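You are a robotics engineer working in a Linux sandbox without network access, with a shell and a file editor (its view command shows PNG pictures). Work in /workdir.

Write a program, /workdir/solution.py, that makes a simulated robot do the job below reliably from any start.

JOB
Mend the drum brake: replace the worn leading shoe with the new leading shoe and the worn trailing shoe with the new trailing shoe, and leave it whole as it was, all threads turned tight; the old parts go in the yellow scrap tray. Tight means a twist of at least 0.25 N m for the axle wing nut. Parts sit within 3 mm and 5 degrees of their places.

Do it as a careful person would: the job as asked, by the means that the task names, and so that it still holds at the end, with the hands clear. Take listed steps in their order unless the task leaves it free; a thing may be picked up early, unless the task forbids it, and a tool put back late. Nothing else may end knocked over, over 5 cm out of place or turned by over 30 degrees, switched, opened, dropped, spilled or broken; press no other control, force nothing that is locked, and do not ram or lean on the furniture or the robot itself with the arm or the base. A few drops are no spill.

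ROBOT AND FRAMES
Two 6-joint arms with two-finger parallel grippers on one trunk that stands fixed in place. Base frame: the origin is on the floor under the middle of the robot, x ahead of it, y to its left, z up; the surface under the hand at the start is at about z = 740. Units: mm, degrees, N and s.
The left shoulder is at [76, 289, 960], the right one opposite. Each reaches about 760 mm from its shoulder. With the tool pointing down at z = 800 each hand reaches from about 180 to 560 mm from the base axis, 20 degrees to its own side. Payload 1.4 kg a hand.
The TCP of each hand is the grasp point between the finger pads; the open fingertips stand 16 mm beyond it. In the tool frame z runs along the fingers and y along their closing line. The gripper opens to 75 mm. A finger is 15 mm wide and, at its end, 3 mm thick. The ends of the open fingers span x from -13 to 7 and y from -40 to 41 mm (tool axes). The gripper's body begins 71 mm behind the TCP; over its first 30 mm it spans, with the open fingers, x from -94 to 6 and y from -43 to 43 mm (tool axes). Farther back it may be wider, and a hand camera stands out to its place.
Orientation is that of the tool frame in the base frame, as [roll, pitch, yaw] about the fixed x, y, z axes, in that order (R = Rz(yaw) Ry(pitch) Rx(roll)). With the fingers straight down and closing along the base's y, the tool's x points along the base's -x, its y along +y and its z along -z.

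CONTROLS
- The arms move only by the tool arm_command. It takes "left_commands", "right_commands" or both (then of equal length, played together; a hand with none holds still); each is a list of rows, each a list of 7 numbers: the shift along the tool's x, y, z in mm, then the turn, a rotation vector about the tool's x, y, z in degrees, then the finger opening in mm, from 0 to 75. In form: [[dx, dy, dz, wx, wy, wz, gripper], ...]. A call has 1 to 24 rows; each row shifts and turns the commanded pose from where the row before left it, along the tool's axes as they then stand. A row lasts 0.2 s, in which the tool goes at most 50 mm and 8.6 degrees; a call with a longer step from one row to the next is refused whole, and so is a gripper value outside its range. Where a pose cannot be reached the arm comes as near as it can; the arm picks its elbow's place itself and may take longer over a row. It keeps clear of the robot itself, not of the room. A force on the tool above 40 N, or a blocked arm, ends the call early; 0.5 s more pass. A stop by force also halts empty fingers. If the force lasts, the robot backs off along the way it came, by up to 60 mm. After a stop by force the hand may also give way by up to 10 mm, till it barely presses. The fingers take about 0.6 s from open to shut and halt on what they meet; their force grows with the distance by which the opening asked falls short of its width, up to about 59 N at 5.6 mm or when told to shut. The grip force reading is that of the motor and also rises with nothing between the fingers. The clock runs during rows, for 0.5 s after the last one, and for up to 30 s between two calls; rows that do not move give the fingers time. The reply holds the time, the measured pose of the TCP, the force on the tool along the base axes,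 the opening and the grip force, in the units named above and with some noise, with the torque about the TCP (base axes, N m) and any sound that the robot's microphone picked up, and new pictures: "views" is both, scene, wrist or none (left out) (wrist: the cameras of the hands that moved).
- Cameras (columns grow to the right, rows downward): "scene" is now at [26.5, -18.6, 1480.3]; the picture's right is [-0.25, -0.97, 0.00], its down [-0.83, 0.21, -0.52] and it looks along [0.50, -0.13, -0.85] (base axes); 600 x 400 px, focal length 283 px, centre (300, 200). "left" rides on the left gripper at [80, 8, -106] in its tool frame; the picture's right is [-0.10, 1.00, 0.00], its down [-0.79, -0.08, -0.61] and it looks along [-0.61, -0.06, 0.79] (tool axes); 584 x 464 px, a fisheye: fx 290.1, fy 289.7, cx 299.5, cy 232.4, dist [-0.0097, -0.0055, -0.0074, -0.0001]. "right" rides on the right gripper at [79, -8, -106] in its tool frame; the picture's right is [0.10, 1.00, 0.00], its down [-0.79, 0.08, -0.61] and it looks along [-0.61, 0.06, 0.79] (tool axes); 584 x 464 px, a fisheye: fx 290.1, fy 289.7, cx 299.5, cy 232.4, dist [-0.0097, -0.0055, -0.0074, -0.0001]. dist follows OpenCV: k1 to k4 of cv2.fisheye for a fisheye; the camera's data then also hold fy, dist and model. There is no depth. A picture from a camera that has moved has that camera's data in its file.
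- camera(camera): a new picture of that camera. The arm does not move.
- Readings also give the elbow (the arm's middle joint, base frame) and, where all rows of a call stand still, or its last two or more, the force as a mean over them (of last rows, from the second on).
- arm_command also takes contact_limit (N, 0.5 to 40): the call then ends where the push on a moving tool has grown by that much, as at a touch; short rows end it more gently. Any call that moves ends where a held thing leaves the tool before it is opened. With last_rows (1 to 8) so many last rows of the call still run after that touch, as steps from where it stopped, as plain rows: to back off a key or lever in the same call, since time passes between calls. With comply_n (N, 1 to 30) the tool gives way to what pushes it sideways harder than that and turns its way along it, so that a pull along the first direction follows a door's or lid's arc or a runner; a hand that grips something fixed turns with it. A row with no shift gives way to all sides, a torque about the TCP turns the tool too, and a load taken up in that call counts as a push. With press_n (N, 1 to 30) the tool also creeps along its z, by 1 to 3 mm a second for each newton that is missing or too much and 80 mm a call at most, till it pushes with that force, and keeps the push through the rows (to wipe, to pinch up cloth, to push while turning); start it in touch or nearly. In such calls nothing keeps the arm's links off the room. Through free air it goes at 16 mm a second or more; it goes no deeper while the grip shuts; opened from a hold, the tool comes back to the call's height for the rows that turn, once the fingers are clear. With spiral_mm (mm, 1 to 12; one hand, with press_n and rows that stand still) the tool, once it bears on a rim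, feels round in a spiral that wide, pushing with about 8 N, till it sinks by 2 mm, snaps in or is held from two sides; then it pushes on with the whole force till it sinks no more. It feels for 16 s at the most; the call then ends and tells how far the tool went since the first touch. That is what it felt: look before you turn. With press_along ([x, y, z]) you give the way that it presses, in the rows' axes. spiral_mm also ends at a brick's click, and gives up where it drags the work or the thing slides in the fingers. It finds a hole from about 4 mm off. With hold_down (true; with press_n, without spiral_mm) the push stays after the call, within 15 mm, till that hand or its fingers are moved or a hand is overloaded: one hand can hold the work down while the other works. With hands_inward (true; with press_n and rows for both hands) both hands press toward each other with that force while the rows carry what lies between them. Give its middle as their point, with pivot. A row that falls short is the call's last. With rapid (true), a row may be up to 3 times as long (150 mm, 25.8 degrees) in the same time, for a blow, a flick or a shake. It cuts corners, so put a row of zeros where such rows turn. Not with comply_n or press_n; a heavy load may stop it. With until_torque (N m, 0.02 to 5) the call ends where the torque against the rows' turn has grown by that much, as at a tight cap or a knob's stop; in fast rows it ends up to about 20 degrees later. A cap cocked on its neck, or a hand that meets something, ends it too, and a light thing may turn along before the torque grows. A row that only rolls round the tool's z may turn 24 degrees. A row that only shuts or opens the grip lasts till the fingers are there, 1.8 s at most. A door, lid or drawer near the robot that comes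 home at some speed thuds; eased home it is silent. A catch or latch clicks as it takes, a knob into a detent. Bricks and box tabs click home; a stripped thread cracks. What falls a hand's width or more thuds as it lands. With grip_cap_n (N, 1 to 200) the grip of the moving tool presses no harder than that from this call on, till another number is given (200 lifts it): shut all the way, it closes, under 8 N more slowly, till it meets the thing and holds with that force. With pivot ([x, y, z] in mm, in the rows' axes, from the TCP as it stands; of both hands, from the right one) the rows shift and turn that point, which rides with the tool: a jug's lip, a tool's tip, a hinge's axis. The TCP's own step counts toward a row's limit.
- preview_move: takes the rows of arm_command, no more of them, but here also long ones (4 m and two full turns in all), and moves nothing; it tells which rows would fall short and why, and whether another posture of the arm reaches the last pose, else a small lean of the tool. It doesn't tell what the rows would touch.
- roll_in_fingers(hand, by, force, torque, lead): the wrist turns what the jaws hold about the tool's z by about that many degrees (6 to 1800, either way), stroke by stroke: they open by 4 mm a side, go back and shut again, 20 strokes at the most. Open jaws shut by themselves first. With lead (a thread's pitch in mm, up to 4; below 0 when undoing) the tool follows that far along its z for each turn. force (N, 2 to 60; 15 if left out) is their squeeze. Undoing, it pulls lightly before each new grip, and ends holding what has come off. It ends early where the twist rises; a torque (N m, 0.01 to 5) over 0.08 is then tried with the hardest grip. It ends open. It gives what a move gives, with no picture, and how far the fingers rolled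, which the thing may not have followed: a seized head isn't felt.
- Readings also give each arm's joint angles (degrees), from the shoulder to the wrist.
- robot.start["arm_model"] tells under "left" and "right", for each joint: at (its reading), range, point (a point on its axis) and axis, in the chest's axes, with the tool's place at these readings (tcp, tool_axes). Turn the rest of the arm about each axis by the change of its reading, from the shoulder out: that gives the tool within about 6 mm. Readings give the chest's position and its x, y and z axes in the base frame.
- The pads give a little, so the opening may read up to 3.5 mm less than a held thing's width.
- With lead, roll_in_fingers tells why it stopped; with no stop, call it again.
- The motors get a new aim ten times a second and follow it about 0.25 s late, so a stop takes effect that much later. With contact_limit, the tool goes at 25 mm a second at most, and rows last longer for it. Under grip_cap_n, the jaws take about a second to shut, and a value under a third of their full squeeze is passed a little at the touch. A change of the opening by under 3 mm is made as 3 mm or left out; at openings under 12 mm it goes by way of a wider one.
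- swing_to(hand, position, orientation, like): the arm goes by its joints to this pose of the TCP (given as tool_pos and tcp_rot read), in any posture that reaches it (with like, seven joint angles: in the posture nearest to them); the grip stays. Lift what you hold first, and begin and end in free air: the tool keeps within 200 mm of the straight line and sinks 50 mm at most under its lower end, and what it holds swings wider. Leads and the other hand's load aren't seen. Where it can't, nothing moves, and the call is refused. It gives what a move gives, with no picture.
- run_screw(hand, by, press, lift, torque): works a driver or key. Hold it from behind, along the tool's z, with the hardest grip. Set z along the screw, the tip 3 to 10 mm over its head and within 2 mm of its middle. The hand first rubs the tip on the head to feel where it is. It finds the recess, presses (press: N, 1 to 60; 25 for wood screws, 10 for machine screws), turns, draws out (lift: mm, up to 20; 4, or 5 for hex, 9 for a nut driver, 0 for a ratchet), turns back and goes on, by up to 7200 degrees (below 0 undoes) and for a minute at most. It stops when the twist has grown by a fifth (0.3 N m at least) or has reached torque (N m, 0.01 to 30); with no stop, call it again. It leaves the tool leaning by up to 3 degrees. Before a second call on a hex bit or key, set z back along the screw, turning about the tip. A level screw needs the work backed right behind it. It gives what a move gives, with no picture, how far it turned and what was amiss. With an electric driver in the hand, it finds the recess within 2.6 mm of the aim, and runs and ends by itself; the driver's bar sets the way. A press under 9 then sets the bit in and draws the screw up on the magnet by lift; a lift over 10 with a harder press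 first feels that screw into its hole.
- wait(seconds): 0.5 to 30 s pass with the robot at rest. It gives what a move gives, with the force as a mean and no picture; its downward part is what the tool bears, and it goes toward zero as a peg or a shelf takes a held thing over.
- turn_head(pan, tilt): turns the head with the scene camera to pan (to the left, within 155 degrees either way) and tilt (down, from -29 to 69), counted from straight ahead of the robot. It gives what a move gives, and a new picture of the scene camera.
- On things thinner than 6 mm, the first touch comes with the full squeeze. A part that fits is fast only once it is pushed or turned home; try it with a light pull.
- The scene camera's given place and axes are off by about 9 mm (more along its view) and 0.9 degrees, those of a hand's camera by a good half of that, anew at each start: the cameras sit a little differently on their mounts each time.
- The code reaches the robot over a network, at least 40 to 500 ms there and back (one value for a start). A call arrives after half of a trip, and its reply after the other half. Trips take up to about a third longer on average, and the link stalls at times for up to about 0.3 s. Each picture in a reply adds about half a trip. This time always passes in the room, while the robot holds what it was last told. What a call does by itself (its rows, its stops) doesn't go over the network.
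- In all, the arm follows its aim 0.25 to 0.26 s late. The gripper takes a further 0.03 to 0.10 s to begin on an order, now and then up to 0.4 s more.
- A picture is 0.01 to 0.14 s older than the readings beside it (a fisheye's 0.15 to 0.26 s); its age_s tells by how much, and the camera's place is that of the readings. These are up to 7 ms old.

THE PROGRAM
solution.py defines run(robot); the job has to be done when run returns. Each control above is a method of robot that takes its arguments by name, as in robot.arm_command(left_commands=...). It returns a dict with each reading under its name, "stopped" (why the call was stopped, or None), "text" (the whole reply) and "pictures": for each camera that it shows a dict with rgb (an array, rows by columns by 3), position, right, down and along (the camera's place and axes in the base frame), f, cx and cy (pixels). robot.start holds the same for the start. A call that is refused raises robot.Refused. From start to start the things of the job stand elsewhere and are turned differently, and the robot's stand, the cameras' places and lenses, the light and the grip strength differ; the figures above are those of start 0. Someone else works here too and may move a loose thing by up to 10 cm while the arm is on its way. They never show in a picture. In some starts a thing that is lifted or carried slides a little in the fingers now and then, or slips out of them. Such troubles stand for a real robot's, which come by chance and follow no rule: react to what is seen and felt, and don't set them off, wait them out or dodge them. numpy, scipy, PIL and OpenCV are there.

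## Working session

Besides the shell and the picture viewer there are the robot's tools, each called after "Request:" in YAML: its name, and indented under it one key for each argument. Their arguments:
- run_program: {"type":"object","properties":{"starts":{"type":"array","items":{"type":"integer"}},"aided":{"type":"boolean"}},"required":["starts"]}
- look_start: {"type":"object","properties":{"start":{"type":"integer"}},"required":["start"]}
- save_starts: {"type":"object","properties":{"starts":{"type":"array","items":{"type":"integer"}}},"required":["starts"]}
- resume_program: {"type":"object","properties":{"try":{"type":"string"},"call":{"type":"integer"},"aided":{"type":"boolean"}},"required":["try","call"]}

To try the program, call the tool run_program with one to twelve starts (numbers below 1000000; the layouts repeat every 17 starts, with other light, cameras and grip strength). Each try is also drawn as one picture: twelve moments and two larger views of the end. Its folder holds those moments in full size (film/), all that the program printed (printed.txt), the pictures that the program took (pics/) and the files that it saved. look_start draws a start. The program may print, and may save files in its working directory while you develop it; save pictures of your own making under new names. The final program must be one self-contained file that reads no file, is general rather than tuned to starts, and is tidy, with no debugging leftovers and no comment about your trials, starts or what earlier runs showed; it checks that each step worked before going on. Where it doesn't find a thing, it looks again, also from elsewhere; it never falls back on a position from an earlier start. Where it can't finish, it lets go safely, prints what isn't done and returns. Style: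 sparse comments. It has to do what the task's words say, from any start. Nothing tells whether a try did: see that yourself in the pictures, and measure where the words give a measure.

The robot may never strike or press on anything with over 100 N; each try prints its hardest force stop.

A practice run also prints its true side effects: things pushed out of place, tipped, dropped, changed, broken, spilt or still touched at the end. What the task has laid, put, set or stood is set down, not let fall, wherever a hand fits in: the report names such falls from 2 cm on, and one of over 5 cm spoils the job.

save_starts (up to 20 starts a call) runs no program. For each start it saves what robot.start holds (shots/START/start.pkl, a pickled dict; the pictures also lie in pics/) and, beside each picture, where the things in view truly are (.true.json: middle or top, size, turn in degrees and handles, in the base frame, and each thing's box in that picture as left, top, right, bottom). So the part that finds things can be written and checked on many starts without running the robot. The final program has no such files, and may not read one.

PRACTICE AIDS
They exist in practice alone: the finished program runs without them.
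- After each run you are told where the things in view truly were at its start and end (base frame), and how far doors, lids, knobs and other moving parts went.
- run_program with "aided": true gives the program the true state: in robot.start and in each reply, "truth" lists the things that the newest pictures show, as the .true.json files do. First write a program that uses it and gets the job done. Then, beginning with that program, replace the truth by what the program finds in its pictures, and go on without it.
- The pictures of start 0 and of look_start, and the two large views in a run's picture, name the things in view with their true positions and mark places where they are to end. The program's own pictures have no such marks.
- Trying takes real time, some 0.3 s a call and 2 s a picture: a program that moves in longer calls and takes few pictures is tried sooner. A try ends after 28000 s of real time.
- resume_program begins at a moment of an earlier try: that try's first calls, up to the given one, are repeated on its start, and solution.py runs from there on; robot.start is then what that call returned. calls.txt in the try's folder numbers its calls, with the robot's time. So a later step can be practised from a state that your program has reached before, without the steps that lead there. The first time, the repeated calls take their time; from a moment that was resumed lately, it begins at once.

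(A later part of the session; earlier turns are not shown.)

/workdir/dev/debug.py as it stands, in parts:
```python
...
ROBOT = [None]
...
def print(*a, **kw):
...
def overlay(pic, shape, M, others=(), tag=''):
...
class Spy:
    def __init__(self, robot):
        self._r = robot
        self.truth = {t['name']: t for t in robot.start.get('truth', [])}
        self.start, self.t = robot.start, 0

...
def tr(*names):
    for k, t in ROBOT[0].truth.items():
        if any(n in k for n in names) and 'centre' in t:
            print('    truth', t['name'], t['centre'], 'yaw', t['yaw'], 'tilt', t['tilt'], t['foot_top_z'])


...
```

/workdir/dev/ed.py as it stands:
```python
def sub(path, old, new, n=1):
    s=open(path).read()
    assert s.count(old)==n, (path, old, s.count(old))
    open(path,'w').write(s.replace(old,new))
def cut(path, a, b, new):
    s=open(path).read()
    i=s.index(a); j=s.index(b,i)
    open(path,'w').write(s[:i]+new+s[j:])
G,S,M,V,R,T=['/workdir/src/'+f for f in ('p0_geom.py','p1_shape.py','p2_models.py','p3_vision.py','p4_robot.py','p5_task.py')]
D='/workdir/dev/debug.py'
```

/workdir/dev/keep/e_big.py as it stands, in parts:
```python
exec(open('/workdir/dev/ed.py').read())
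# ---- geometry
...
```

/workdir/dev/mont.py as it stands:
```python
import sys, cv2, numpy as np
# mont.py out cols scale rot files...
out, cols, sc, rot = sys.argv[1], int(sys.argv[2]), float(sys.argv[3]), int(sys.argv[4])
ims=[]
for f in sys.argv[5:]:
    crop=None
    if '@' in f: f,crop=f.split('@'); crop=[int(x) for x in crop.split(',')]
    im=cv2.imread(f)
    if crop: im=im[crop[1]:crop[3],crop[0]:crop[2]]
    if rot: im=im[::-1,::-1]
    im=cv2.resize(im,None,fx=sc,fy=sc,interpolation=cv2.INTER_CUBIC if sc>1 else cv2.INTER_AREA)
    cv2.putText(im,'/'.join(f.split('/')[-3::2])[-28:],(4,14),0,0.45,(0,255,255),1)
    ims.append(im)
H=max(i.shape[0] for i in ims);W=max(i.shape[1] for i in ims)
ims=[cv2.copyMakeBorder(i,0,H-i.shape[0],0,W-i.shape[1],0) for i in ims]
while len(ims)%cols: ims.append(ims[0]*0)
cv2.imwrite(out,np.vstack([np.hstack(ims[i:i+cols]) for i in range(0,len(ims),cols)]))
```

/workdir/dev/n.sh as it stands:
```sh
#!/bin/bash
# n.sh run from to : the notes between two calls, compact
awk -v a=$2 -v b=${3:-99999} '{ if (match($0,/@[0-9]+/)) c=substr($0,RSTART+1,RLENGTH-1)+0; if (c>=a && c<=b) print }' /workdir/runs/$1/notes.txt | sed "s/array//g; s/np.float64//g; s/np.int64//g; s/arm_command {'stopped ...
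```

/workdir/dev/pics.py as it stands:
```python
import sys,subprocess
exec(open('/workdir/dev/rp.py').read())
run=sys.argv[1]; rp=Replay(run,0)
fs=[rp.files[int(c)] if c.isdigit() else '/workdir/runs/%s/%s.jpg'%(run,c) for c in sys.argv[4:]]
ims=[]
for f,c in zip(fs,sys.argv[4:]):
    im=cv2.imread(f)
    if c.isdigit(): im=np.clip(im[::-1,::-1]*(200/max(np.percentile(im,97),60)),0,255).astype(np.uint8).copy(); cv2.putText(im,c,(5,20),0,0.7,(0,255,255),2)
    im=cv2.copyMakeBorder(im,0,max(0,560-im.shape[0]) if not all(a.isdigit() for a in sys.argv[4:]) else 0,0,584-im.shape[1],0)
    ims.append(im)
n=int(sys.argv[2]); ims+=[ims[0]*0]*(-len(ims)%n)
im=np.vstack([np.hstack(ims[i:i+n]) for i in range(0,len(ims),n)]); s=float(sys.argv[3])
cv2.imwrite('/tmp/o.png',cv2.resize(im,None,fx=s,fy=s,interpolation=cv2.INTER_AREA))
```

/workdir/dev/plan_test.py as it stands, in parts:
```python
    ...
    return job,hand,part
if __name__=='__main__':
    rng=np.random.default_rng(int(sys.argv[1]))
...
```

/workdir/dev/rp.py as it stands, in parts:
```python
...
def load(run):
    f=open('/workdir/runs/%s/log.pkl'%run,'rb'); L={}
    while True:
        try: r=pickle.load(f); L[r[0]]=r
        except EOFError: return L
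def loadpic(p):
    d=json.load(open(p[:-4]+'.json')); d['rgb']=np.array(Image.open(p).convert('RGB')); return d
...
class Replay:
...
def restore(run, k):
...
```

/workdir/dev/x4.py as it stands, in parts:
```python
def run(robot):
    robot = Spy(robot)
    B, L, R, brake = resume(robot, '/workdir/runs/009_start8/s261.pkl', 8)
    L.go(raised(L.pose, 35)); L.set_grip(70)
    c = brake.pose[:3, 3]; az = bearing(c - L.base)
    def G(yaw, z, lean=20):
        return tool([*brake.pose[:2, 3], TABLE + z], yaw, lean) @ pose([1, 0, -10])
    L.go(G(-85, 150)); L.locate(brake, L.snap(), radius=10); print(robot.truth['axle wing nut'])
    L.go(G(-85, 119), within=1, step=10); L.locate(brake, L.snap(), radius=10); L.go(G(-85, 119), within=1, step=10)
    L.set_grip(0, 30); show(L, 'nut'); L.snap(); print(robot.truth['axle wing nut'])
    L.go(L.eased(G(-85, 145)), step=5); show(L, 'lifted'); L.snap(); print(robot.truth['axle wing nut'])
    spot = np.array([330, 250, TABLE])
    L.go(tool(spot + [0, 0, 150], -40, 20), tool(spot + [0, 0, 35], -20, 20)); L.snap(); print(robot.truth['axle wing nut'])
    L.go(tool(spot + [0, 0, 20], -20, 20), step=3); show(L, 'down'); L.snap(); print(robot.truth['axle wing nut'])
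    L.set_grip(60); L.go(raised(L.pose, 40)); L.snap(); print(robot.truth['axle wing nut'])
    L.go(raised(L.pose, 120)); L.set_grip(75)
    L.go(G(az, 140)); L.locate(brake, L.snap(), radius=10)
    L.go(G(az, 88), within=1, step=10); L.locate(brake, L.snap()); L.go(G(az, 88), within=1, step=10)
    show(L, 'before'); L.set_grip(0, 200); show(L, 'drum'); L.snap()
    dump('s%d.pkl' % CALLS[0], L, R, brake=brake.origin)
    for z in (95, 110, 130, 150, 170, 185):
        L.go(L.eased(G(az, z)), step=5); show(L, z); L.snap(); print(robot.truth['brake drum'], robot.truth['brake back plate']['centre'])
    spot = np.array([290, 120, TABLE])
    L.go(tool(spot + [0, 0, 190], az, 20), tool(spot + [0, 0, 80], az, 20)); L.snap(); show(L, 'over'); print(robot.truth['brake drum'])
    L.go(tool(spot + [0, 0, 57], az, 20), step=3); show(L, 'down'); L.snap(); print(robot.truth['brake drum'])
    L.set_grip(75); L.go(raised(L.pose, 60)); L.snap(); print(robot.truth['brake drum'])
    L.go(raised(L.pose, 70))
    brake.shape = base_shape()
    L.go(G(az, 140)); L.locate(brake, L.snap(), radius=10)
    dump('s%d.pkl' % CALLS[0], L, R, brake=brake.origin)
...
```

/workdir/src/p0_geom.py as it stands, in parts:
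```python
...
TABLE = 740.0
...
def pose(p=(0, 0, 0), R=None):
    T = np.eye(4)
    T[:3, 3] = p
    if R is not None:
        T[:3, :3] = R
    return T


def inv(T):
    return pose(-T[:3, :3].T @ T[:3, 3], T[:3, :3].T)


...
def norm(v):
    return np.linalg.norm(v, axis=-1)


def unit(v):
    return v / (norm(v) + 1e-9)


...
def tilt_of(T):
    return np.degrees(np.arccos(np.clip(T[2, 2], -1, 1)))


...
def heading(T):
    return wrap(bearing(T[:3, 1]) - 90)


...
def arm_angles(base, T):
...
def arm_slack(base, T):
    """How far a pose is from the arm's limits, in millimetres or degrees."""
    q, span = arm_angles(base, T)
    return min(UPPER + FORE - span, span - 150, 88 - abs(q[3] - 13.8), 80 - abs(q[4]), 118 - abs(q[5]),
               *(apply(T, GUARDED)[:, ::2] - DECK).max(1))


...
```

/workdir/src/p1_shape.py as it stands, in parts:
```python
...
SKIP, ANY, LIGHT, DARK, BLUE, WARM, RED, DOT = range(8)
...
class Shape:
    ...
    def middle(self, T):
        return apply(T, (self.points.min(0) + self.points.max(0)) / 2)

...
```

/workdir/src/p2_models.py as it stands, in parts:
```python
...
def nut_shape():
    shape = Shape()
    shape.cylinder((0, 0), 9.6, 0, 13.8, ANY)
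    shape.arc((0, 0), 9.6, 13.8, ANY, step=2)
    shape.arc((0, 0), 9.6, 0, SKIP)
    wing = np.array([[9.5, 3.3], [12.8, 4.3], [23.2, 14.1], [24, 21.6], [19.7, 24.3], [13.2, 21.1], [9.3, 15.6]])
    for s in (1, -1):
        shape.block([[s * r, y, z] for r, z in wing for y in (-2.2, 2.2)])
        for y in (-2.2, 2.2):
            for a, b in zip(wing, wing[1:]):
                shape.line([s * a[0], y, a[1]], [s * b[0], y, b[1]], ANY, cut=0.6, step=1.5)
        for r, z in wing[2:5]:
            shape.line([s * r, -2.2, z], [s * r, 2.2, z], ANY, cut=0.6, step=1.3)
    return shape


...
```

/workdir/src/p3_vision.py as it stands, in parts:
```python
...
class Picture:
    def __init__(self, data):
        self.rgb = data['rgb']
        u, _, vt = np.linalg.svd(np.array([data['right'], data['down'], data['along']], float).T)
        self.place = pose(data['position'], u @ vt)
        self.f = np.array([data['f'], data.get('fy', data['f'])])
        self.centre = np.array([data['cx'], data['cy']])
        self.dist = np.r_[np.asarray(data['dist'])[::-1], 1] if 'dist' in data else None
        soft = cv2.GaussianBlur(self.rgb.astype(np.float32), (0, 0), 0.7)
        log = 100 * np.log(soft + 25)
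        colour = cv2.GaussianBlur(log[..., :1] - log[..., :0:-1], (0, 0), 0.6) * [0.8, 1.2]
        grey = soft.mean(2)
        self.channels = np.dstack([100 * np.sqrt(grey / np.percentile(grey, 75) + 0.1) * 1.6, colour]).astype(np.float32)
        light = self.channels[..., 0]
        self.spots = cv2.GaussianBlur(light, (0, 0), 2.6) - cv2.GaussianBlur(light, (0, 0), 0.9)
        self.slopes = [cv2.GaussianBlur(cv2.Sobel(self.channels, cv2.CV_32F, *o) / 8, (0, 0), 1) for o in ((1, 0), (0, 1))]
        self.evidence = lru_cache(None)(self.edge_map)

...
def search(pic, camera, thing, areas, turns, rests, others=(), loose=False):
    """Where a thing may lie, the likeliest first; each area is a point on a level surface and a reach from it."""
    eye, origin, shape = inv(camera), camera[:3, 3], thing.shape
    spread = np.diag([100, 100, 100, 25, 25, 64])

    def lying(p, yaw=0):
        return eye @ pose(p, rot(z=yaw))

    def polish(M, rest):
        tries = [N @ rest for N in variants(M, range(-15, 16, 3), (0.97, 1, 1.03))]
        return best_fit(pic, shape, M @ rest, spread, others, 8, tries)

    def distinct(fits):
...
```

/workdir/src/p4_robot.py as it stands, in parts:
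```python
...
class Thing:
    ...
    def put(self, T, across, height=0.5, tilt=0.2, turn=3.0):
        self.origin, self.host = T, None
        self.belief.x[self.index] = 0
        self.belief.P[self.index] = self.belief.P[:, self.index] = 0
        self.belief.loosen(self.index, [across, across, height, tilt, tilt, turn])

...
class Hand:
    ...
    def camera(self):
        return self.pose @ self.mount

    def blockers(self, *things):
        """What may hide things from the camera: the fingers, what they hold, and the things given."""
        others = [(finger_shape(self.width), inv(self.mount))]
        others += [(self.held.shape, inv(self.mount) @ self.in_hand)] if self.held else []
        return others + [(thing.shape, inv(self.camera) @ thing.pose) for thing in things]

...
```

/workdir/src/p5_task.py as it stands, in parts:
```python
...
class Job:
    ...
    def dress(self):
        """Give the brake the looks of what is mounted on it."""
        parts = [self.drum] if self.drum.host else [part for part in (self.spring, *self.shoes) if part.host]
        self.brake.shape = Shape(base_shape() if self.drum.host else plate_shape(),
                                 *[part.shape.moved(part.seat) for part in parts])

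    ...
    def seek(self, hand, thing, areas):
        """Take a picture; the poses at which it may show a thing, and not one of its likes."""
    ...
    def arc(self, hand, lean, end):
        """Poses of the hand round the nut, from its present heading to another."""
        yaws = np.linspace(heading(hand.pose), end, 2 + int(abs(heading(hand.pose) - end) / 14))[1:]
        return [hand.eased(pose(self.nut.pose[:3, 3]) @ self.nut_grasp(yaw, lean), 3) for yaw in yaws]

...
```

View /tmp/o.png

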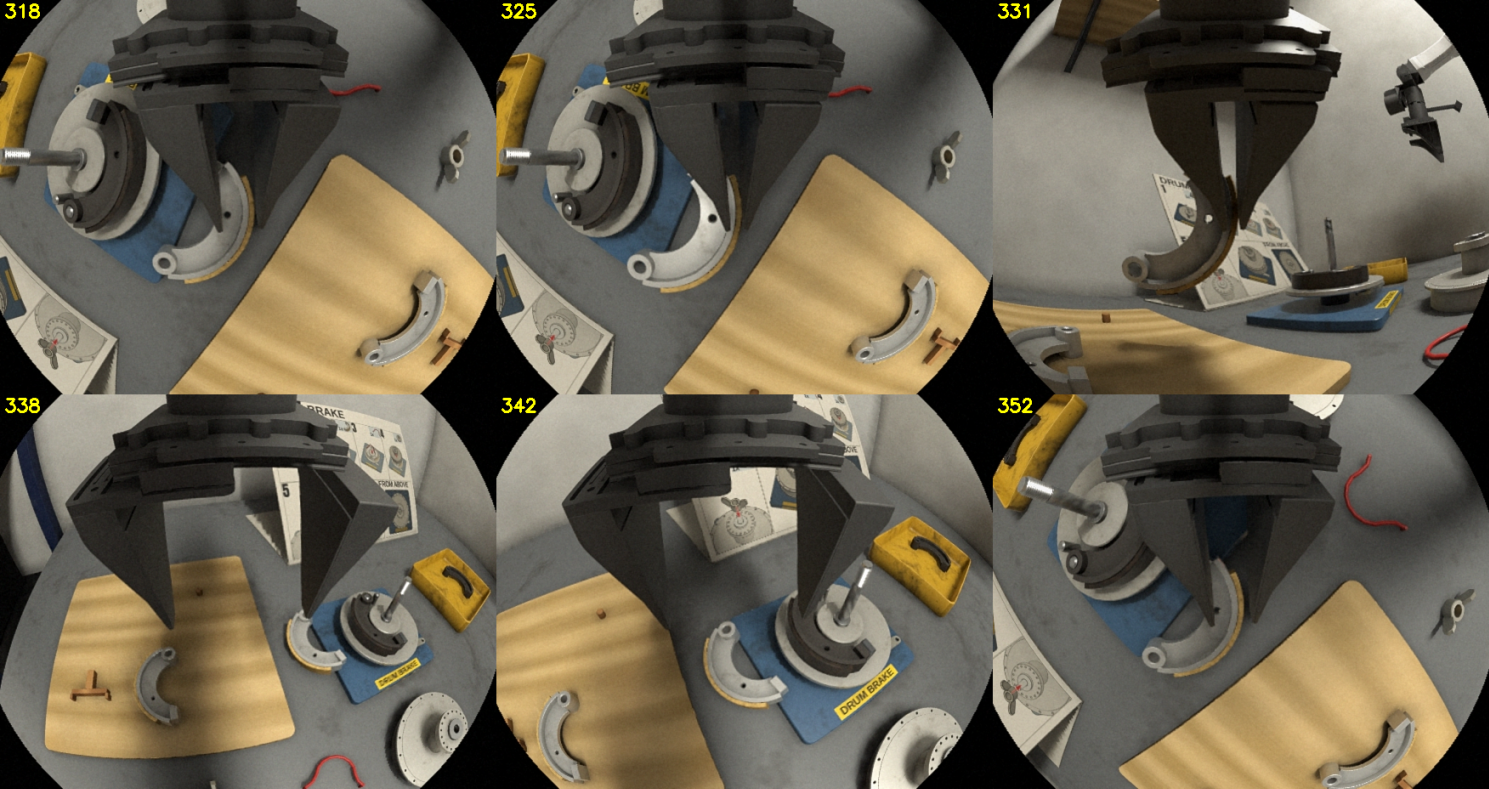

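```bash
cd /workdir; cat > dev/calls.py <<'EOF'
import sys
exec(open('/workdir/dev/rp.py').read())
L=load(sys.argv[1]); side=sys.argv[2]
for c in range(int(sys.argv[3]),int(sys.argv[4])+1):
    _,n,k,r=L[c]
    if n!='arm_command': continue
    R=Rotation.from_euler('xyz',r[side+'_tcp_rot'],degrees=True).as_matrix(); T=pose(r[side+'_tool_pos'],R)
    base=np.array([60,300*(1 if side=='left' else -1),960])
    print(c,len(k.get(side+'_commands',[])),T[:3,3],'lean %.0f head %.0f'%(180-tilt_of(T),heading(T)),'w',r[side+'_gripper_width'],'F',np.round(r[side+'_force']),'q',arm_angles(base,T)[0].round(),'slack %.0f'%arm_slack(base,T),(r['stopped'] or '')[:40],r.get('heard') or '')
EOF
python3 dev/calls.py 032_start311 left 319 324; echo; python3 dev/calls.py 032_start311 left 346 358; echo;  python3 dev/calls.py 032_start311 left 410 423;  W=170 dev/n.sh 032_start315 380 560 | grep -v "see brake\|see drum"
```

```text
319 7 [456.3 180.5 778.2] lean 44 head -144 w 20.0 F [-0. -0.  0.] q [ -35.   39.  117.   -5.  -35. -113.] slack 5  
320 4 [457.  180.1 776.5] lean 44 head -144 w 20.0 F [ 1. -1. -1.] q [ -35.   40.  117.   -5.  -35. -113.] slack 5  
321 9 [459.4 178.3 770.9] lean 44 head -144 w 20.0 F [ 0. -0.  2.] q [ -35.   41.  116.   -7.  -35. -112.] slack 6  
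322 1 [458.6 179.3 770.5] lean 44 head -144 w 7.2 F [-1.  0.  1.] q [ -35.   41.  116.   -7.  -35. -112.] slack 6  
323 13 [457.8 180.1 795.4] lean 44 head -144 w 7.2 F [-0. -1. -1.] q [ -35.   36.  117.   -1.  -35. -113.] slack 5  

346 21 [464.  170.1 897.5] lean 40 head -128 w 20.5 F [ 1. -0. -0.] q [-37.  27.  93.  46. -38. -92.] slack 26  
347 6 [466.9 168.6 846. ] lean 41 head -129 w 20.5 F [ 0. -0.  1.] q [-37.  33.  98.  33. -39. -92.] slack 26  
350 6 [465.1 168.7 791.6] lean 41 head -128 w 20.5 F [-1. -0. -0.] q [-37.  42.  99.  25. -39. -92.] slack 26  
353 7 [463.3 169.5 779.4] lean 41 head -128 w 20.5 F [ 0. -1. -1.] q [-37.  44.  99.  22. -39. -92.] slack 26  
354 10 [463.4 170.2 779. ] lean 42 head -128 w 20.5 F [-3.  2.  4.] q [-37.  44.  99.  22. -40. -92.] slack 26  
355 1 [464.6 169.8 779.1] lean 42 head -128 w 0.0 F [-1.  1.  1.] q [-37.  44.  99.  22. -40. -92.] slack 26  
358 1 [463.6 170.  778.7] lean 42 head -128 w 19.8 F [-4.  2.  4.] q [-37.  44.  99.  22. -40. -92.] slack 26  

410 4 [471.3 166.6 795.7] lean 42 head -126 w 19.5 F [-7.  2. 10.] q [-37.  43.  95.  28. -40. -89.] slack 29  
411 4 [471.3 166.6 795.7] lean 42 head -126 w 19.5 F [-7.  1.  9.] q [-37.  43.  95.  28. -40. -89.] slack 29  
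412 4 [471.4 166.6 795.7] lean 42 head -126 w 19.5 F [-7.  2.  9.] q [-37.  43.  95.  29. -40. -89.] slack 29  
413 4 [471.3 166.8 795.4] lean 42 head -126 w 19.5 F [-8.  3. 10.] q [-37.  43.  95.  28. -40. -89.] slack 29  
414 4 [471.4 166.8 795.5] lean 42 head -126 w 19.5 F [-7.  1.  9.] q [-37.  43.  95.  28. -40. -89.] slack 29  
415 4 [471.3 166.8 795.5] lean 42 head -126 w 19.8 F [-6.  1.  9.] q [-37.  43.  95.  28. -40. -89.] slack 29  
416 4 [471.2 166.7 795.5] lean 41 head -126 w 19.5 F [-7.  3.  9.] q [-37.  43.  95.  28. -40. -89.] slack 29  
417 9 [471.  166.6 795.6] lean 42 head -126 w 19.2 F [-12.   4.  17.] q [-37.  43.  95.  28. -40. -88.] slack 30  
418 9 [470.9 166.4 795.8] lean 43 head -126 w 19.5 F [-11.   1.  18.] q [-37.  43.  96.  27. -41. -88.] slack 30  
419 9 [470.7 166.5 796. ] lean 43 head -126 w 19.5 F [-12.   4.  17.] q [-37.  44.  95.  27. -41. -88.] slack 30  
420 9 [470.7 166.4 796.1] lean 43 head -126 w 19.5 F [-11.   3.  16.] q [-37.  44.  95.  27. -41. -88.] slack 30  
421 9 [470.9 166.5 795.9] lean 43 head -126 w 19.2 F [-13.   2.  17.] q [-37.  44.  95.  27. -41. -88.] slack 30  
422 9 [470.9 166.4 795.9] lean 43 head -126 w 19.2 F [-11.   2.  17.] q [-37.  44.  95.  27. -41. -88.] slack 30  
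423 9 [471.  166.4 796.1] lean 43 head -126 w 19.5 F [-12.   3.  17.] q [-37.  44.  95.  28. -41. -88.] slack 30  
 height [-0.8 0.2 12.5] 0.51 @380
 height [-0.8 0.2 12.5] 0.51 @380
 81 l held new trailing shoe sup 0.94 d [0. -0.1 0.2 -0.3 0.2 -0.1] at [520.4 10.4 45. ] [-0. 0.2 0.2] @384
 height [0.1 0.2 0.7] 0.2 @384
 84 l meas new trailing shoe sup 0.95 d [-0.1 0.2 0.4 0.1 -0.1 0.4] @390
 seat [-0.1 0.2 45.4 0.1 -0.1 0.4] @390
STEP 8 refit the spring @390 t 1005
 85 l see spring sup 1.00 d [-0.6 1.7 0. 0.1 -0. -0.1] at [333.8 142. 6.7] [2.9 12. -30.5] @393
 86 l see spring sup 0.98 d [0.2 -0.2 -0. -0. 0.2 0.1] at [333.8 142. 6.7] [2.9 12.1 -30.4] @396
 87 l held spring sup 0.94 d [0.2 -0.8 -0.4 -0.1 -0.6 -0.4] at [333.5 141.4 25.1] [2.6 11.6 -30.9] @404
 slide [-0.3 -0.1 -1.4 -0.1 0.4 -0.2] @404
 88 l held spring sup 0.71 d [-0.1 0.1 0.2 -0.8 1.3 -0.3] at [522. 8.4 164.1] [-1.9 0.3 1.8] @407
 90 l held spring sup 0.78 d [-0.2 0.1 0.1 0.4 1.1 0.5] at [518.5 9.3 72.9] [0.3 1.4 2.6] @412
 slide [-0.1 -0.2 -0.5 -0.5 -1.9 0.1] @412
 INJECT spring-in [520.2 11. 61.4] @414
 MISHAP injected @415
 92 l held spring sup 0.71 d [1.2 -0.3 -7.7 5.2 5.2 1.7] at [519.3 10. 54. ] [5. 4.3 3.8] @417
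 truth red horseshoe spring [516.0, 14.0, 788.0] yaw -85.0 tilt 8 [777.0, 799.0]
 slide [-1.1 1.3 -6.4 4.4 -5.8 -0.3] @417
 place 13 [334.7 139. 742. ] 14 -31 @417
 !! call 418 row 4 (left hand): the held thing left the tool
 MISHAP stopped in row 4 (left hand): the held thing left the tool
 94 l meas spring sup 0.97 d [-0.7 -0.2 1.3 4.9 2.7 3.2] @424
 seat [-0.7 -0.2 50.9 4.9 2.7 3.2] @424
 fits [(0.87, 0.75, [524, 8, 785.], 7), (0.55, 0.23, [514, -12, 816.], 32), (0.48, 0.14, [540, 36, 742.], 11), (0.45, 0.1, [483, 25, 806.], 177)] @427
 fits [(0.89, 0.75, [523, 8, 787.], 7), (0.5, 0.19, [522, 41, 791.], 146), (0.43, 0.1, [484, 24, 806.], 177), (0.41, 0.08, [524, -26, 792.], 18)] @431
 95 l see spring sup 0.89 d [-0. -0. -0.1 -0. -0.6 -0. ] at [519.9 7.8 51.4] [5.3 3.9 5.3] @431
 truth red horseshoe spring [507.0, 21.0, 788.0] yaw -82.0 tilt 8 [777.0, 799.0]
 96 l see spring sup 0.89 d [-0.7 1.4 0.5 0.6 0.4 0.3] at [519.5 8. 51.5] [5.7 4.3 5.5] @434
 97 l see spring sup 0.82 d [-0.8 0.6 0.6 0. 0.3 0.1] at [519.4 8.1 51.6] [5.8 4.6 5.6] @438
 MISHAP the grip on the spring is wrong @441
 98 l MISS spring sup 0.48 d [-0.1 -6.8 0.5 -0.5 0. -0.1] at [519.4 8.1 51.6] [5.8 4.6 5.6] @447
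 fits [(0.87, 0.71, [525, 1, 784.], 9), (0.68, 0.18, [520, -30, 802.], 38), (0.54, 0.16, [534, 28, 748.], 11), (0.35, 0.23, [505, 39, 842.], 14), (0.34, 0.21, [482, 23, 7
 fits [(0.88, 0.71, [525, 1, 785.], 8), (0.43, 0.14, [522, 37, 771.], 10)] @454
 99 l see spring sup 0.88 d [-2.9 3.1 4.3 -0.2 -0.8 -0. ] at [522.9 -0.4 45. ] [5.7 4.8 10.6] @454
 MISHAP the spring was not where it had been @454
 stray 12 7 22 10 75 to 13 @457
 100 l see spring sup 0.88 d [-0.1 2.5 1. 0.5 0.1 0.2] at [522.2 -0.1 45.2] [5.9 5.2 10.8] @460
 101 l see spring sup 0.75 d [-0. 0.9 0.8 0.2 0. 0. ] at [522.2 0.1 45.2] [6.2 5.3 10.8] @466
 MISHAP the grip on the spring is wrong @475
 !! call 478 arm_command {'left hand out of reach, approached as far as the arm can': "row 1 (row 1: the arm can't take that pose from this posture; short by 0.0 mm and 4
 stray 12 8 21 11 75 to 13 @478
 102 l see spring sup 0.69 d [0.9 -7.6 0.3 -0.3 -0. 0.1] at [522.2 0.8 45.3] [6.9 5.4 10.8] @481
 103 l MISS spring sup 0.50 d [0.6 -1. -0.2 0.1 0.1 0. ] at [522.2 0.8 45.3] [6.9 5.4 10.8] @484
 fits [(0.89, 0.76, [527, 2, 780.], 11), (0.49, 0.36, [531, -10, 801.], 12), (0.47, 0.1, [525, 37, 760.], 11)] @487
 fits [(0.87, 0.7, [531, 0, 786.], 170), (0.37, 0.09, [524, 36, 773.], 175)] @491
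 104 l see spring sup 0.87 d [-1.5 -1.9 -2.2 0.2 -0.5 -0.2] at [528.3 -0.7 39.9] [-172.1 -20.3 12. ] @491
 MISHAP the spring was not where it had been @491
 stray 6 170 48 13 75 to 65 @494
 105 l see spring sup 0.61 d [-0.2 -3.5 -1.2 1. -0.4 -0.3] at [527.4 -0.1 40.2] [-171.5 -21.1 13.2] @499
 106 l MISS spring sup 0.42 d [-0.3 0.4 -1.2 -0.2 0.1 -0. ] at [527.4 -0.1 40.2] [-171.5 -21.1 13.2] @502
 fits [(0.89, 0.71, [526, 1, 777.], 11), (0.44, 0.36, [528, -12, 799.], 10), (0.49, 0.13, [523, 35, 760.], 12), (0.43, 0.14, [474, 19, 793.], 16), (0.35, 0.19, [500, 45, 
 fits [(0.82, 0.65, [528, -1, 775.], 11), (0.39, 0.09, [522, 35, 762.], 12)] @509
 107 l see spring sup 0.83 d [1.9 -2.3 -2.8 0.6 0. 0.2] at [524.8 -1.4 43.8] [7.2 9.3 13.8] @509
 MISHAP the spring was not where it had been @509
 stray 11 12 23 13 75 to 13 @512
 108 l see spring sup 0.78 d [-1.2 0.6 -0.4 -0. 0.2 0.1] at [524.6 -1.5 43.8] [6.9 9.2 13.9] @515
 109 l MISS spring sup 0.59 d [-1.4 0.3 1.3 -0.4 -0.2 0.1] at [524.6 -1.5 43.8] [6.9 9.2 13.9] @519
 fits [(0.89, 0.76, [527, 0, 780.], 12), (0.42, 0.34, [526, -11, 805.], 11), (0.42, 0.19, [545, 35, 775.], 25), (0.5, 0.11, [523, 34, 761.], 12), (0.38, 0.12, [475, 18, 7
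 fits [(0.85, 0.69, [528, -1, 779.], 11), (0.47, 0.12, [521, 35, 766.], 8)] @526
 110 l see spring sup 0.86 d [0.3 -0.4 -0.4 0.2 -0.1 0.1] at [525.4 -2. 44. ] [6.9 8.9 13.8] @526
 MISHAP the spring was not where it had been @526
 stray 11 11 23 13 75 to 13 @529
 111 l see spring sup 0.79 d [-0.7 0.7 -0.1 -0.2 0.1 0.2] at [525.1 -2.1 44.1] [6.6 8.8 13.8] @532
 112 l see spring sup 0.66 d [-1.4 0.9 1. -0.3 0.1 0.1] at [525. -2. 44.1] [6.6 8.8 13.8] @535
 MISHAP the grip on the spring is wrong @544
 !! call 547 arm_command {'left hand out of reach, approached as far as the arm can': "row 1 (row 1: the arm can't take that pose from this posture; short by 0.0 mm and 3
 stray 11 11 23 13 75 to 13 @547
 113 l MISS spring sup 0.54 d [0.7 -0.5 -0.2 -0.1 -0.1 0. ] at [525. -2. 44.1] [6.6 8.8 13.8] @550
 fits [(0.86, 0.74, [526, -0, 779.], 6), (0.53, 0.12, [522, 33, 755.], 10), (0.42, 0.22, [510, 4, 832.], 16), (0.42, 0.17, [475, 16, 793.], 162), (0.32, 0.2, [500, 44, 84
 fits [(0.78, 0.62, [529, -2, 777.], 3), (0.46, 0.08, [521, 33, 767.], 175)] @557
 114 l see spring sup 0.81 d [-6.1 7.3 11. -0.4 -1.1 0.1] at [529.1 -4.6 30.2] [0.8 1.5 15.9] @557
 MISHAP the spring was not where it had been @557
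```

```bash
cd /workdir; python3 dev/pics.py 032_start313 4 0.75 177 181 187 191 198 ov030 ov032 ov029
```

```text
(no output)
```

View /tmp/o.png

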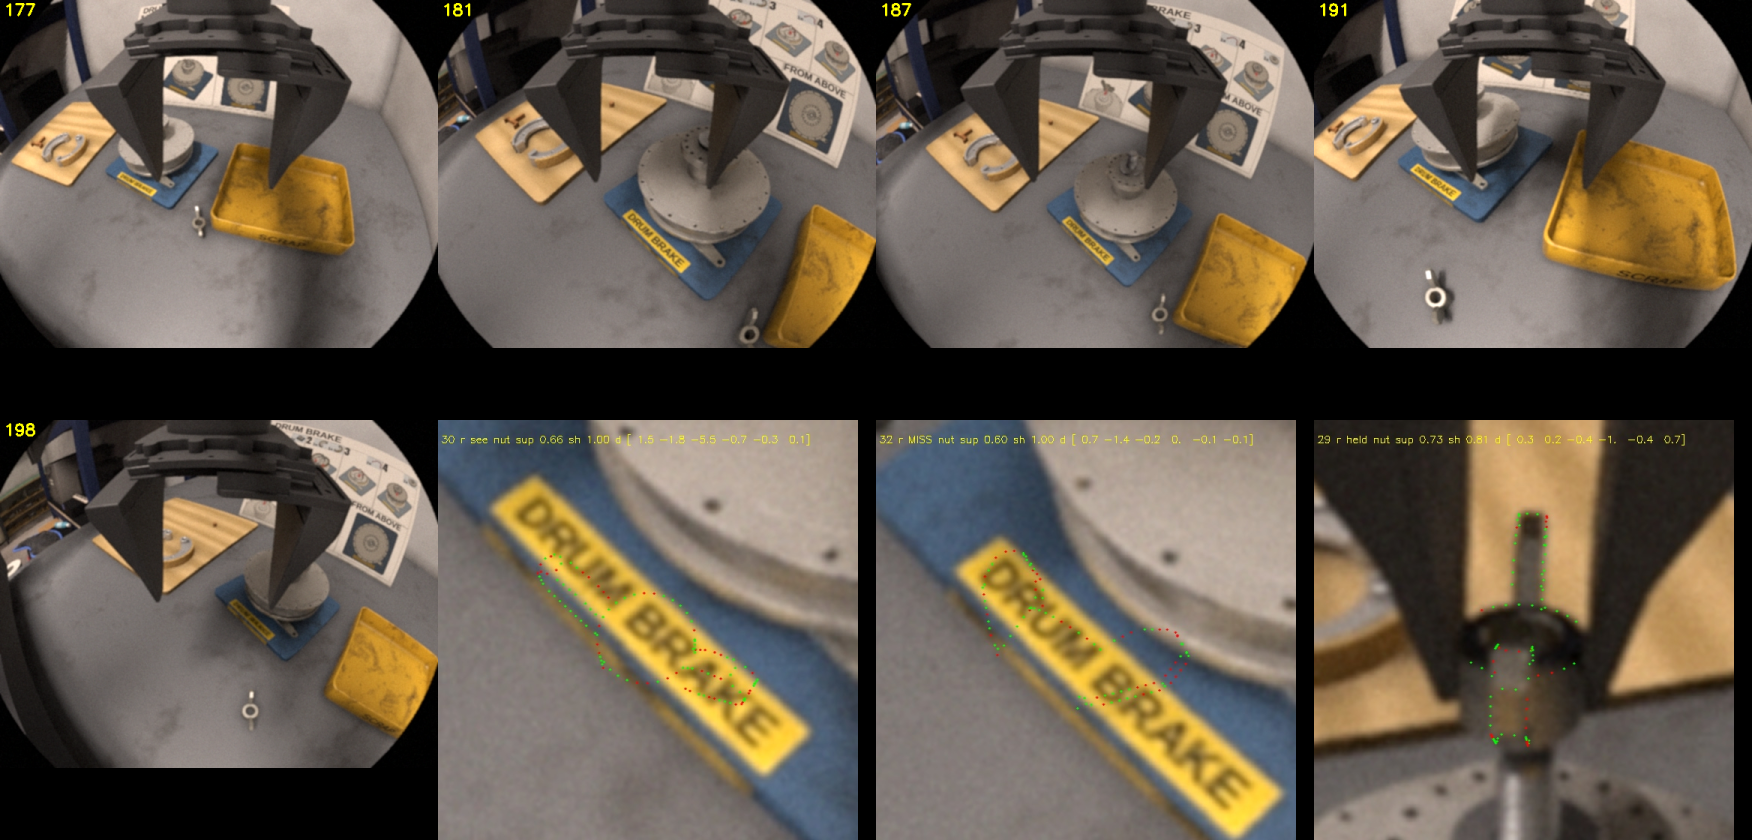

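```bash
cd /workdir; cat > dev/bench.py <<'EOF'
"""bench.py name half : search benchmark on stored pictures"""
exec(open('/workdir/dev/rp.py').read())
TRUE={'nut':'axle wing nut','spring':'red horseshoe spring','drum':'brake drum'}
def cases(name,per=3):
    rng=np.random.default_rng(0); out=[]
    for run in sorted(r for r in os.listdir('/workdir/runs') if 30<=int(r[:3])<=32 and glob.glob('/workdir/runs/%s/st01_*'%r)):
        rp=Replay(run,0); sts=sorted((int(f[:-4].split('_')[-1]),int(f.split('/st')[-1][:2])) for f in glob.glob('/workdir/runs/%s/st[0-9]*'%run)); mine=[]
        for c,f in rp.files.items():
            _,n,k,r=rp.L[c]
            if n!='camera' or c<sts[0][0]: continue
            t=next((t for t in r.get('truth',[]) if t['name']==TRUE.get(name,name)),None)
            if not t or t['foot_top_z'][0]>755: continue
            d=json.load(open(f[:-4]+'.json')); v=np.array(t['centre'])-d['position']
            if not 170<norm(v)<340 or v@d['along']/norm(v)<0.77: continue
            if v@d['down']/norm(v)>0.05 and abs(v@d['right'])/norm(v)<0.55: continue
            mine.append((run,max(k for a,k in sts if a<=c),c,k['camera'],t['centre'],t['tilt'],round(norm(v))))
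        odd=[m for m in mine if 30<m[5]<150]; rng.shuffle(mine); rng.shuffle(odd)
        out+=sorted(set(map(lambda m:(*m[:4],tuple(m[4]),*m[5:]),mine[:per]+odd[:4]+[m for m in mine if run=='032_start313'])))
    return out
def note(*a):
    if a[0]=='fits': FITS.extend(a[1])
def one(name,case,draw=False):
    global FITS
    run,k,c,side,centre,tilt,dist=case
    job=restore(run,k); rp=ROBOT[0]; part=next(p for p in job.parts if p.name==name); hand=getattr(job,side)
    part.put(pose(centre),30); job.dress(); hand.note(rp.L[c-1][3]); pic=Picture(loadpic(rp.files[c])); hand.snap=lambda *a: pic
    FITS=[]; t=time.time(); rng=np.random.default_rng(c)
    r=job.seek(hand,part,[(np.r_[centre[:2]+rng.uniform(-60,60,2),TABLE],150)])
    ray=unit(np.array(centre)-hand.camera[:3,3]); good=lambda p: norm(unit(p-hand.camera[:3,3])-ray)<0.09
    tr_=[f for f in FITS if good(f[2])][:1]; fa=[f for f in FITS if not good(f[2])][:1]
    ok=bool(r) and good(part.shape.middle(r[0]))
    print('%s %d t%d d%d'%(run[-3:],c,tilt,dist),'OK ' if ok else 'BAD','true',[(f[0],f[1],f[3],round(f[2][2]-centre[2])) for f in tr_],'false',[(f[0],f[1]) for f in fa],'%.0fs'%(time.time()-t),flush=True)
    return ok,tr_,fa,job,hand,part,pic,r
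if __name__=='__main__':
    name=sys.argv[1]; C=cases(name,int(sys.argv[3]) if len(sys.argv)>3 else 1)[int(sys.argv[2])::2]
    R=[one(name,c)[:3] for c in C]
    print('ok',sum(r[0] for r in R),'of',len(R),'true',np.mean([r[1][0][:2] for r in R if r[1]],0)*100,'false',np.mean([r[2][0][:2] for r in R if r[2]],0)*100)
EOF
cat > dev/b2.sh <<'EOF'
#!/bin/bash
export OMP_NUM_THREADS=1 OPENBLAS_NUM_THREADS=1
python3 /workdir/dev/bench.py "$1" 0 $2 > /tmp/a.txt 2>&1 & python3 /workdir/dev/bench.py "$1" 1 $2 > /tmp/b.txt 2>&1; wait; cat /tmp/a.txt /tmp/b.txt | grep -v search
EOF
chmod +x dev/b2.sh; dev/b2.sh nut 1
```

```text
206 459 t0 d244 OK  true [(0.88, 0.73, 1, -10)] false [(0.81, 0.64)] 7s
211 574 t0 d245 OK  true [(0.86, 0.67, 2, -4)] false [(0.77, 0.11)] 8s
214 425 t0 d295 BAD true [(0.56, 0.4, 122, -2)] false [(0.54, 0.39)] 6s
217 518 t0 d245 OK  true [(0.87, 0.72, 4, -10)] false [(0.73, 0.43)] 8s
219 410 t0 d291 OK  true [(0.81, 0.58, 3, 0)] false [(0.72, 0.49)] 7s
300 163 t90 d297 OK  true [(0.83, 0.72, 90, -2)] false [(0.8, 0.62)] 7s
300 171 t90 d202 BAD true [(0.8, 0.62, 91, -2)] false [(0.82, 0.62)] 11s
302 254 t0 d256 BAD true [] false [(0.65, 0.45)] 7s
305 492 t99 d170 BAD true [] false [(0.6, 0.4)] 10s
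307 176 t90 d269 OK  true [(0.79, 0.62, 92, -2)] false [(0.65, 0.51)] 8s
307 520 t90 d185 OK  true [(0.88, 0.76, 91, -6)] false [(0.84, 0.33)] 10s
307 584 t126 d304 BAD true [(0.6, 0.56, 11, 4)] false [(0.81, 0.47)] 7s
313 173 t0 d281 OK  true [(0.84, 0.82, 1, -2)] false [(0.75, 0.47)] 8s
313 198 t0 d256 BAD true [(0.71, 0.71, 2, -13)] false [(0.8, 0.67)] 8s
ok 8 of 14 true [78.6 65.9] false [73.5 47.1]
209 403 t0 d287 OK  true [(0.82, 0.79, 2, 2)] false [(0.63, 0.54)] 9s
212 183 t0 d279 OK  true [(0.87, 0.67, 3, -13)] false [(0.73, 0.43)] 8s
216 260 t0 d204 OK  true [(0.9, 0.86, 2, -3)] false [(0.77, 0.54)] 10s
218 483 t0 d247 OK  true [(0.82, 0.8, 2, -9)] false [(0.75, 0.66)] 9s
220 506 t0 d243 OK  true [(0.9, 0.66, 2, -13)] false [(0.8, 0.72)] 8s
300 167 t90 d322 OK  true [(0.86, 0.73, 90, -1)] false [(0.88, 0.41)] 7s
301 534 t0 d244 OK  true [(0.88, 0.76, 2, -10)] false [(0.64, 0.53)] 8s
305 457 t0 d242 OK  true [(0.86, 0.8, 1, -9)] false [(0.73, 0.6)] 8s
306 512 t0 d247 OK  true [(0.91, 0.84, 1, -12)] false [(0.8, 0.62)] 8s
307 513 t90 d279 OK  true [(0.78, 0.66, 94, -6)] false [(0.47, 0.4)] 8s
307 581 t126 d284 OK  true [(0.64, 0.52, 126, -1)] false [(0.72, 0.35)] 8s
311 179 t0 d285 OK  true [(0.91, 0.76, 2, -9)] false [(0.61, 0.54)] 8s
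313 177 t0 d296 OK  true [(0.87, 0.74, 1, 0)] false [(0.63, 0.54)] 8s
315 393 t0 d262 BAD true [(0.76, 0.64, 2, -9)] false [(0.83, 0.76)] 9s
ok 13 of 14 true [84.1 73.1] false [71.4 54.6]
```

```bash
cd /workdir; cat > /tmp/e5.py <<'EOF'
exec(open('/workdir/dev/ed.py').read())
sub(M,'''    shape.arc((0, 0), 9.6, 0, SKIP)
''','''    shape.arc((0, 0), 9.6, 0, SKIP, ANY, step=2)
    for z in (0, 13.8):
        shape.arc((0, 0), 5, z, DARK, step=1.5)
''')
sub(V,'''    def __init__(self, data):
        self.rgb = data['rgb']
''','''    def __init__(self, data, plain=False):
        """A plain picture shows no print or pattern on strongly coloured things."""
        self.data, self.rgb = data, data['rgb']
''')
sub(V,'''        light = self.channels[..., 0]
''','''        light, warm = self.channels[..., 0], self.channels[..., 1]
        if plain:
            neutral = np.median(warm)
            np.clip(warm, neutral - 35, neutral + 35, out=warm)
            light += (np.median(light) - light) * np.clip((abs(warm - neutral) - 23) / 12, 0, 1)
''')
sub(V,"""    spread = np.diag([100, 100, 100, 25, 25, 64])
""","""    pic, spread = Picture(pic.data, loose), np.diag([100, 100, 100, 25, 25, 64])
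""")
EOF
python3 /tmp/e5.py; sed -i "s/    return ok,tr_,fa,job,hand,part,pic,r/    if not ok or (fa and tr_ and fa[0][0]+fa[0][1]>tr_[0][0]+tr_[0][1]-0.15):\n        for i,T in enumerate(r[:2]): cv2.imwrite('\/tmp\/rp\/b_%s_%d_%d.png'%(run[-3:],c,i),overlay(pic,part.shape,inv(hand.camera)@T,hand.blockers(),'%s %d'%(run[-3:],c)))\n    return ok,tr_,fa,job,hand,part,pic,r/" dev/bench.py; sed -i 's/^export OMP/rm -f \/tmp\/rp\/b_*; export OMP/' dev/b2.sh; dev/b2.sh nut 1; python3 dev/mont.py /tmp/o.png 6 0.5 0 /tmp/rp/b_*
```

```text
206 459 t0 d244 OK  true [(0.89, 0.81, 1, -9)] false [(0.65, 0.38)] 9s
211 574 t0 d245 OK  true [(0.86, 0.79, 2, -3)] false [(0.47, 0.36)] 7s
214 425 t0 d295 OK  true [(0.82, 0.76, 2, 2)] false [(0.48, 0.37)] 7s
217 518 t0 d245 OK  true [(0.88, 0.78, 2, -9)] false [(0.58, 0.51)] 8s
219 410 t0 d291 OK  true [(0.86, 0.77, 1, 1)] false [(0.58, 0.42)] 7s
300 163 t90 d297 OK  true [(0.73, 0.68, 91, 1)] false [(0.7, 0.51)] 8s
300 171 t90 d202 OK  true [(0.66, 0.54, 91, -1)] false [(0.64, 0.49)] 12s
302 254 t0 d256 OK  true [(0.76, 0.75, 2, -8)] false [(0.61, 0.41)] 8s
305 492 t99 d170 BAD true [] false [] 11s
307 176 t90 d269 BAD true [(0.6, 0.52, 92, -3)] false [(0.49, 0.39)] 9s
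307 520 t90 d185 OK  true [(0.72, 0.68, 91, -7)] false [] 11s
307 584 t126 d304 OK  true [(0.62, 0.56, 4, 4)] false [(0.75, 0.26)] 8s
313 173 t0 d281 OK  true [(0.86, 0.88, 1, -3)] false [(0.52, 0.47)] 8s
313 198 t0 d256 OK  true [(0.74, 0.72, 2, -12)] false [(0.62, 0.6)] 9s
ok 12 of 14 true [76.9 71.1] false [59.1 43.1]
209 403 t0 d287 OK  true [(0.84, 0.84, 1, 2)] false [(0.56, 0.43)] 9s
212 183 t0 d279 OK  true [(0.87, 0.68, 3, -10)] false [(0.7, 0.68)] 8s
216 260 t0 d204 OK  true [(0.87, 0.74, 0, -4)] false [(0.63, 0.51)] 11s
218 483 t0 d247 OK  true [(0.82, 0.78, 1, -8)] false [(0.51, 0.47)] 9s
220 506 t0 d243 OK  true [(0.85, 0.72, 2, -12)] false [(0.54, 0.37)] 9s
300 167 t90 d322 OK  true [(0.74, 0.65, 90, -2)] false [(0.61, 0.29)] 9s
301 534 t0 d244 OK  true [(0.86, 0.78, 2, -9)] false [(0.56, 0.44)] 8s
305 457 t0 d242 OK  true [(0.85, 0.82, 1, -7)] false [(0.63, 0.5)] 9s
306 512 t0 d247 OK  true [(0.92, 0.89, 2, -12)] false [(0.47, 0.5)] 9s
307 513 t90 d279 OK  true [(0.64, 0.61, 93, -8)] false [(0.45, 0.43)] 8s
307 581 t126 d284 OK  true [(0.65, 0.57, 123, 4)] false [(0.39, 0.24)] 9s
311 179 t0 d285 OK  true [(0.91, 0.82, 2, -9)] false [(0.65, 0.65)] 9s
313 177 t0 d296 OK  true [(0.89, 0.83, 0, -3)] false [(0.5, 0.46)] 9s
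315 393 t0 d262 OK  true [(0.8, 0.74, 2, -8)] false [(0.52, 0.46)] 9s
ok 14 of 14 true [82.2 74.8] false [55.1 45.9]
```

View /tmp/o.png

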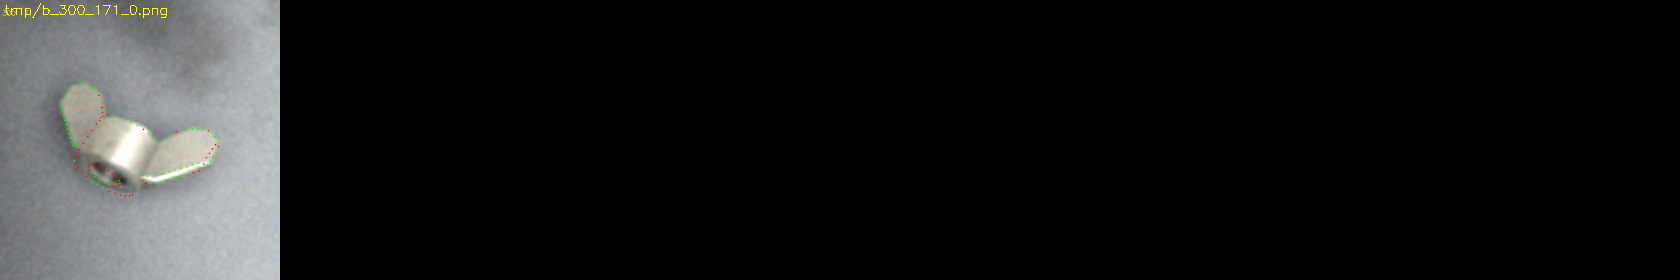

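```bash
cd /workdir; sed -i 's/    for z in (0, 13.8):\n//' src/p2_models.py; python3 - <<'EOF'
exec(open('/workdir/dev/ed.py').read())
sub(M,'''    for z in (0, 13.8):
        shape.arc((0, 0), 5, z, DARK, step=1.5)
''','''    shape.arc((0, 0), 5, 13.8, DARK, step=1.5)
    shape.arc((0, 0), 5, 0, DARK, span=(360, 0), step=1.5)
''')
EOF
cat > /tmp/s4.py <<'EOF'
__name__='x'
exec(open('/workdir/dev/bench.py').read())
ims=[]
for case in cases('nut',1):
    if (case[0][-3:],case[2]) in (('300',171),('307',520),('307',176),('307',584),('305',492),('216',260)):
        ok,tr_,fa,job,hand,part,pic,r=one('nut',case)
        M=inv(hand.camera)@(r[0] if r else pose(case[4]))
        ims.append(overlay(pic,part.shape,M,hand.blockers(),str(case[2])))
cv2.imwrite('/tmp/o.png',np.vstack([np.hstack(ims[:3]),np.hstack(ims[3:6])]))
EOF
python3 /tmp/s4.py | grep -v search
```

```text
216 260 t0 d204 OK  true [(0.87, 0.74, 0, -4)] false [(0.57, 0.52)] 11s
300 171 t90 d202 OK  true [(0.71, 0.62, 91, -4)] false [(0.59, 0.5)] 12s
305 492 t99 d170 BAD true [] false [] 11s
307 176 t90 d269 OK  true [(0.7, 0.59, 92, -4)] false [(0.49, 0.4)] 8s
307 520 t90 d185 OK  true [(0.78, 0.71, 92, -7)] false [(0.4, 0.21)] 11s
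307 584 t126 d304 OK  true [(0.62, 0.56, 4, 4)] false [(0.62, 0.48)] 7s
```

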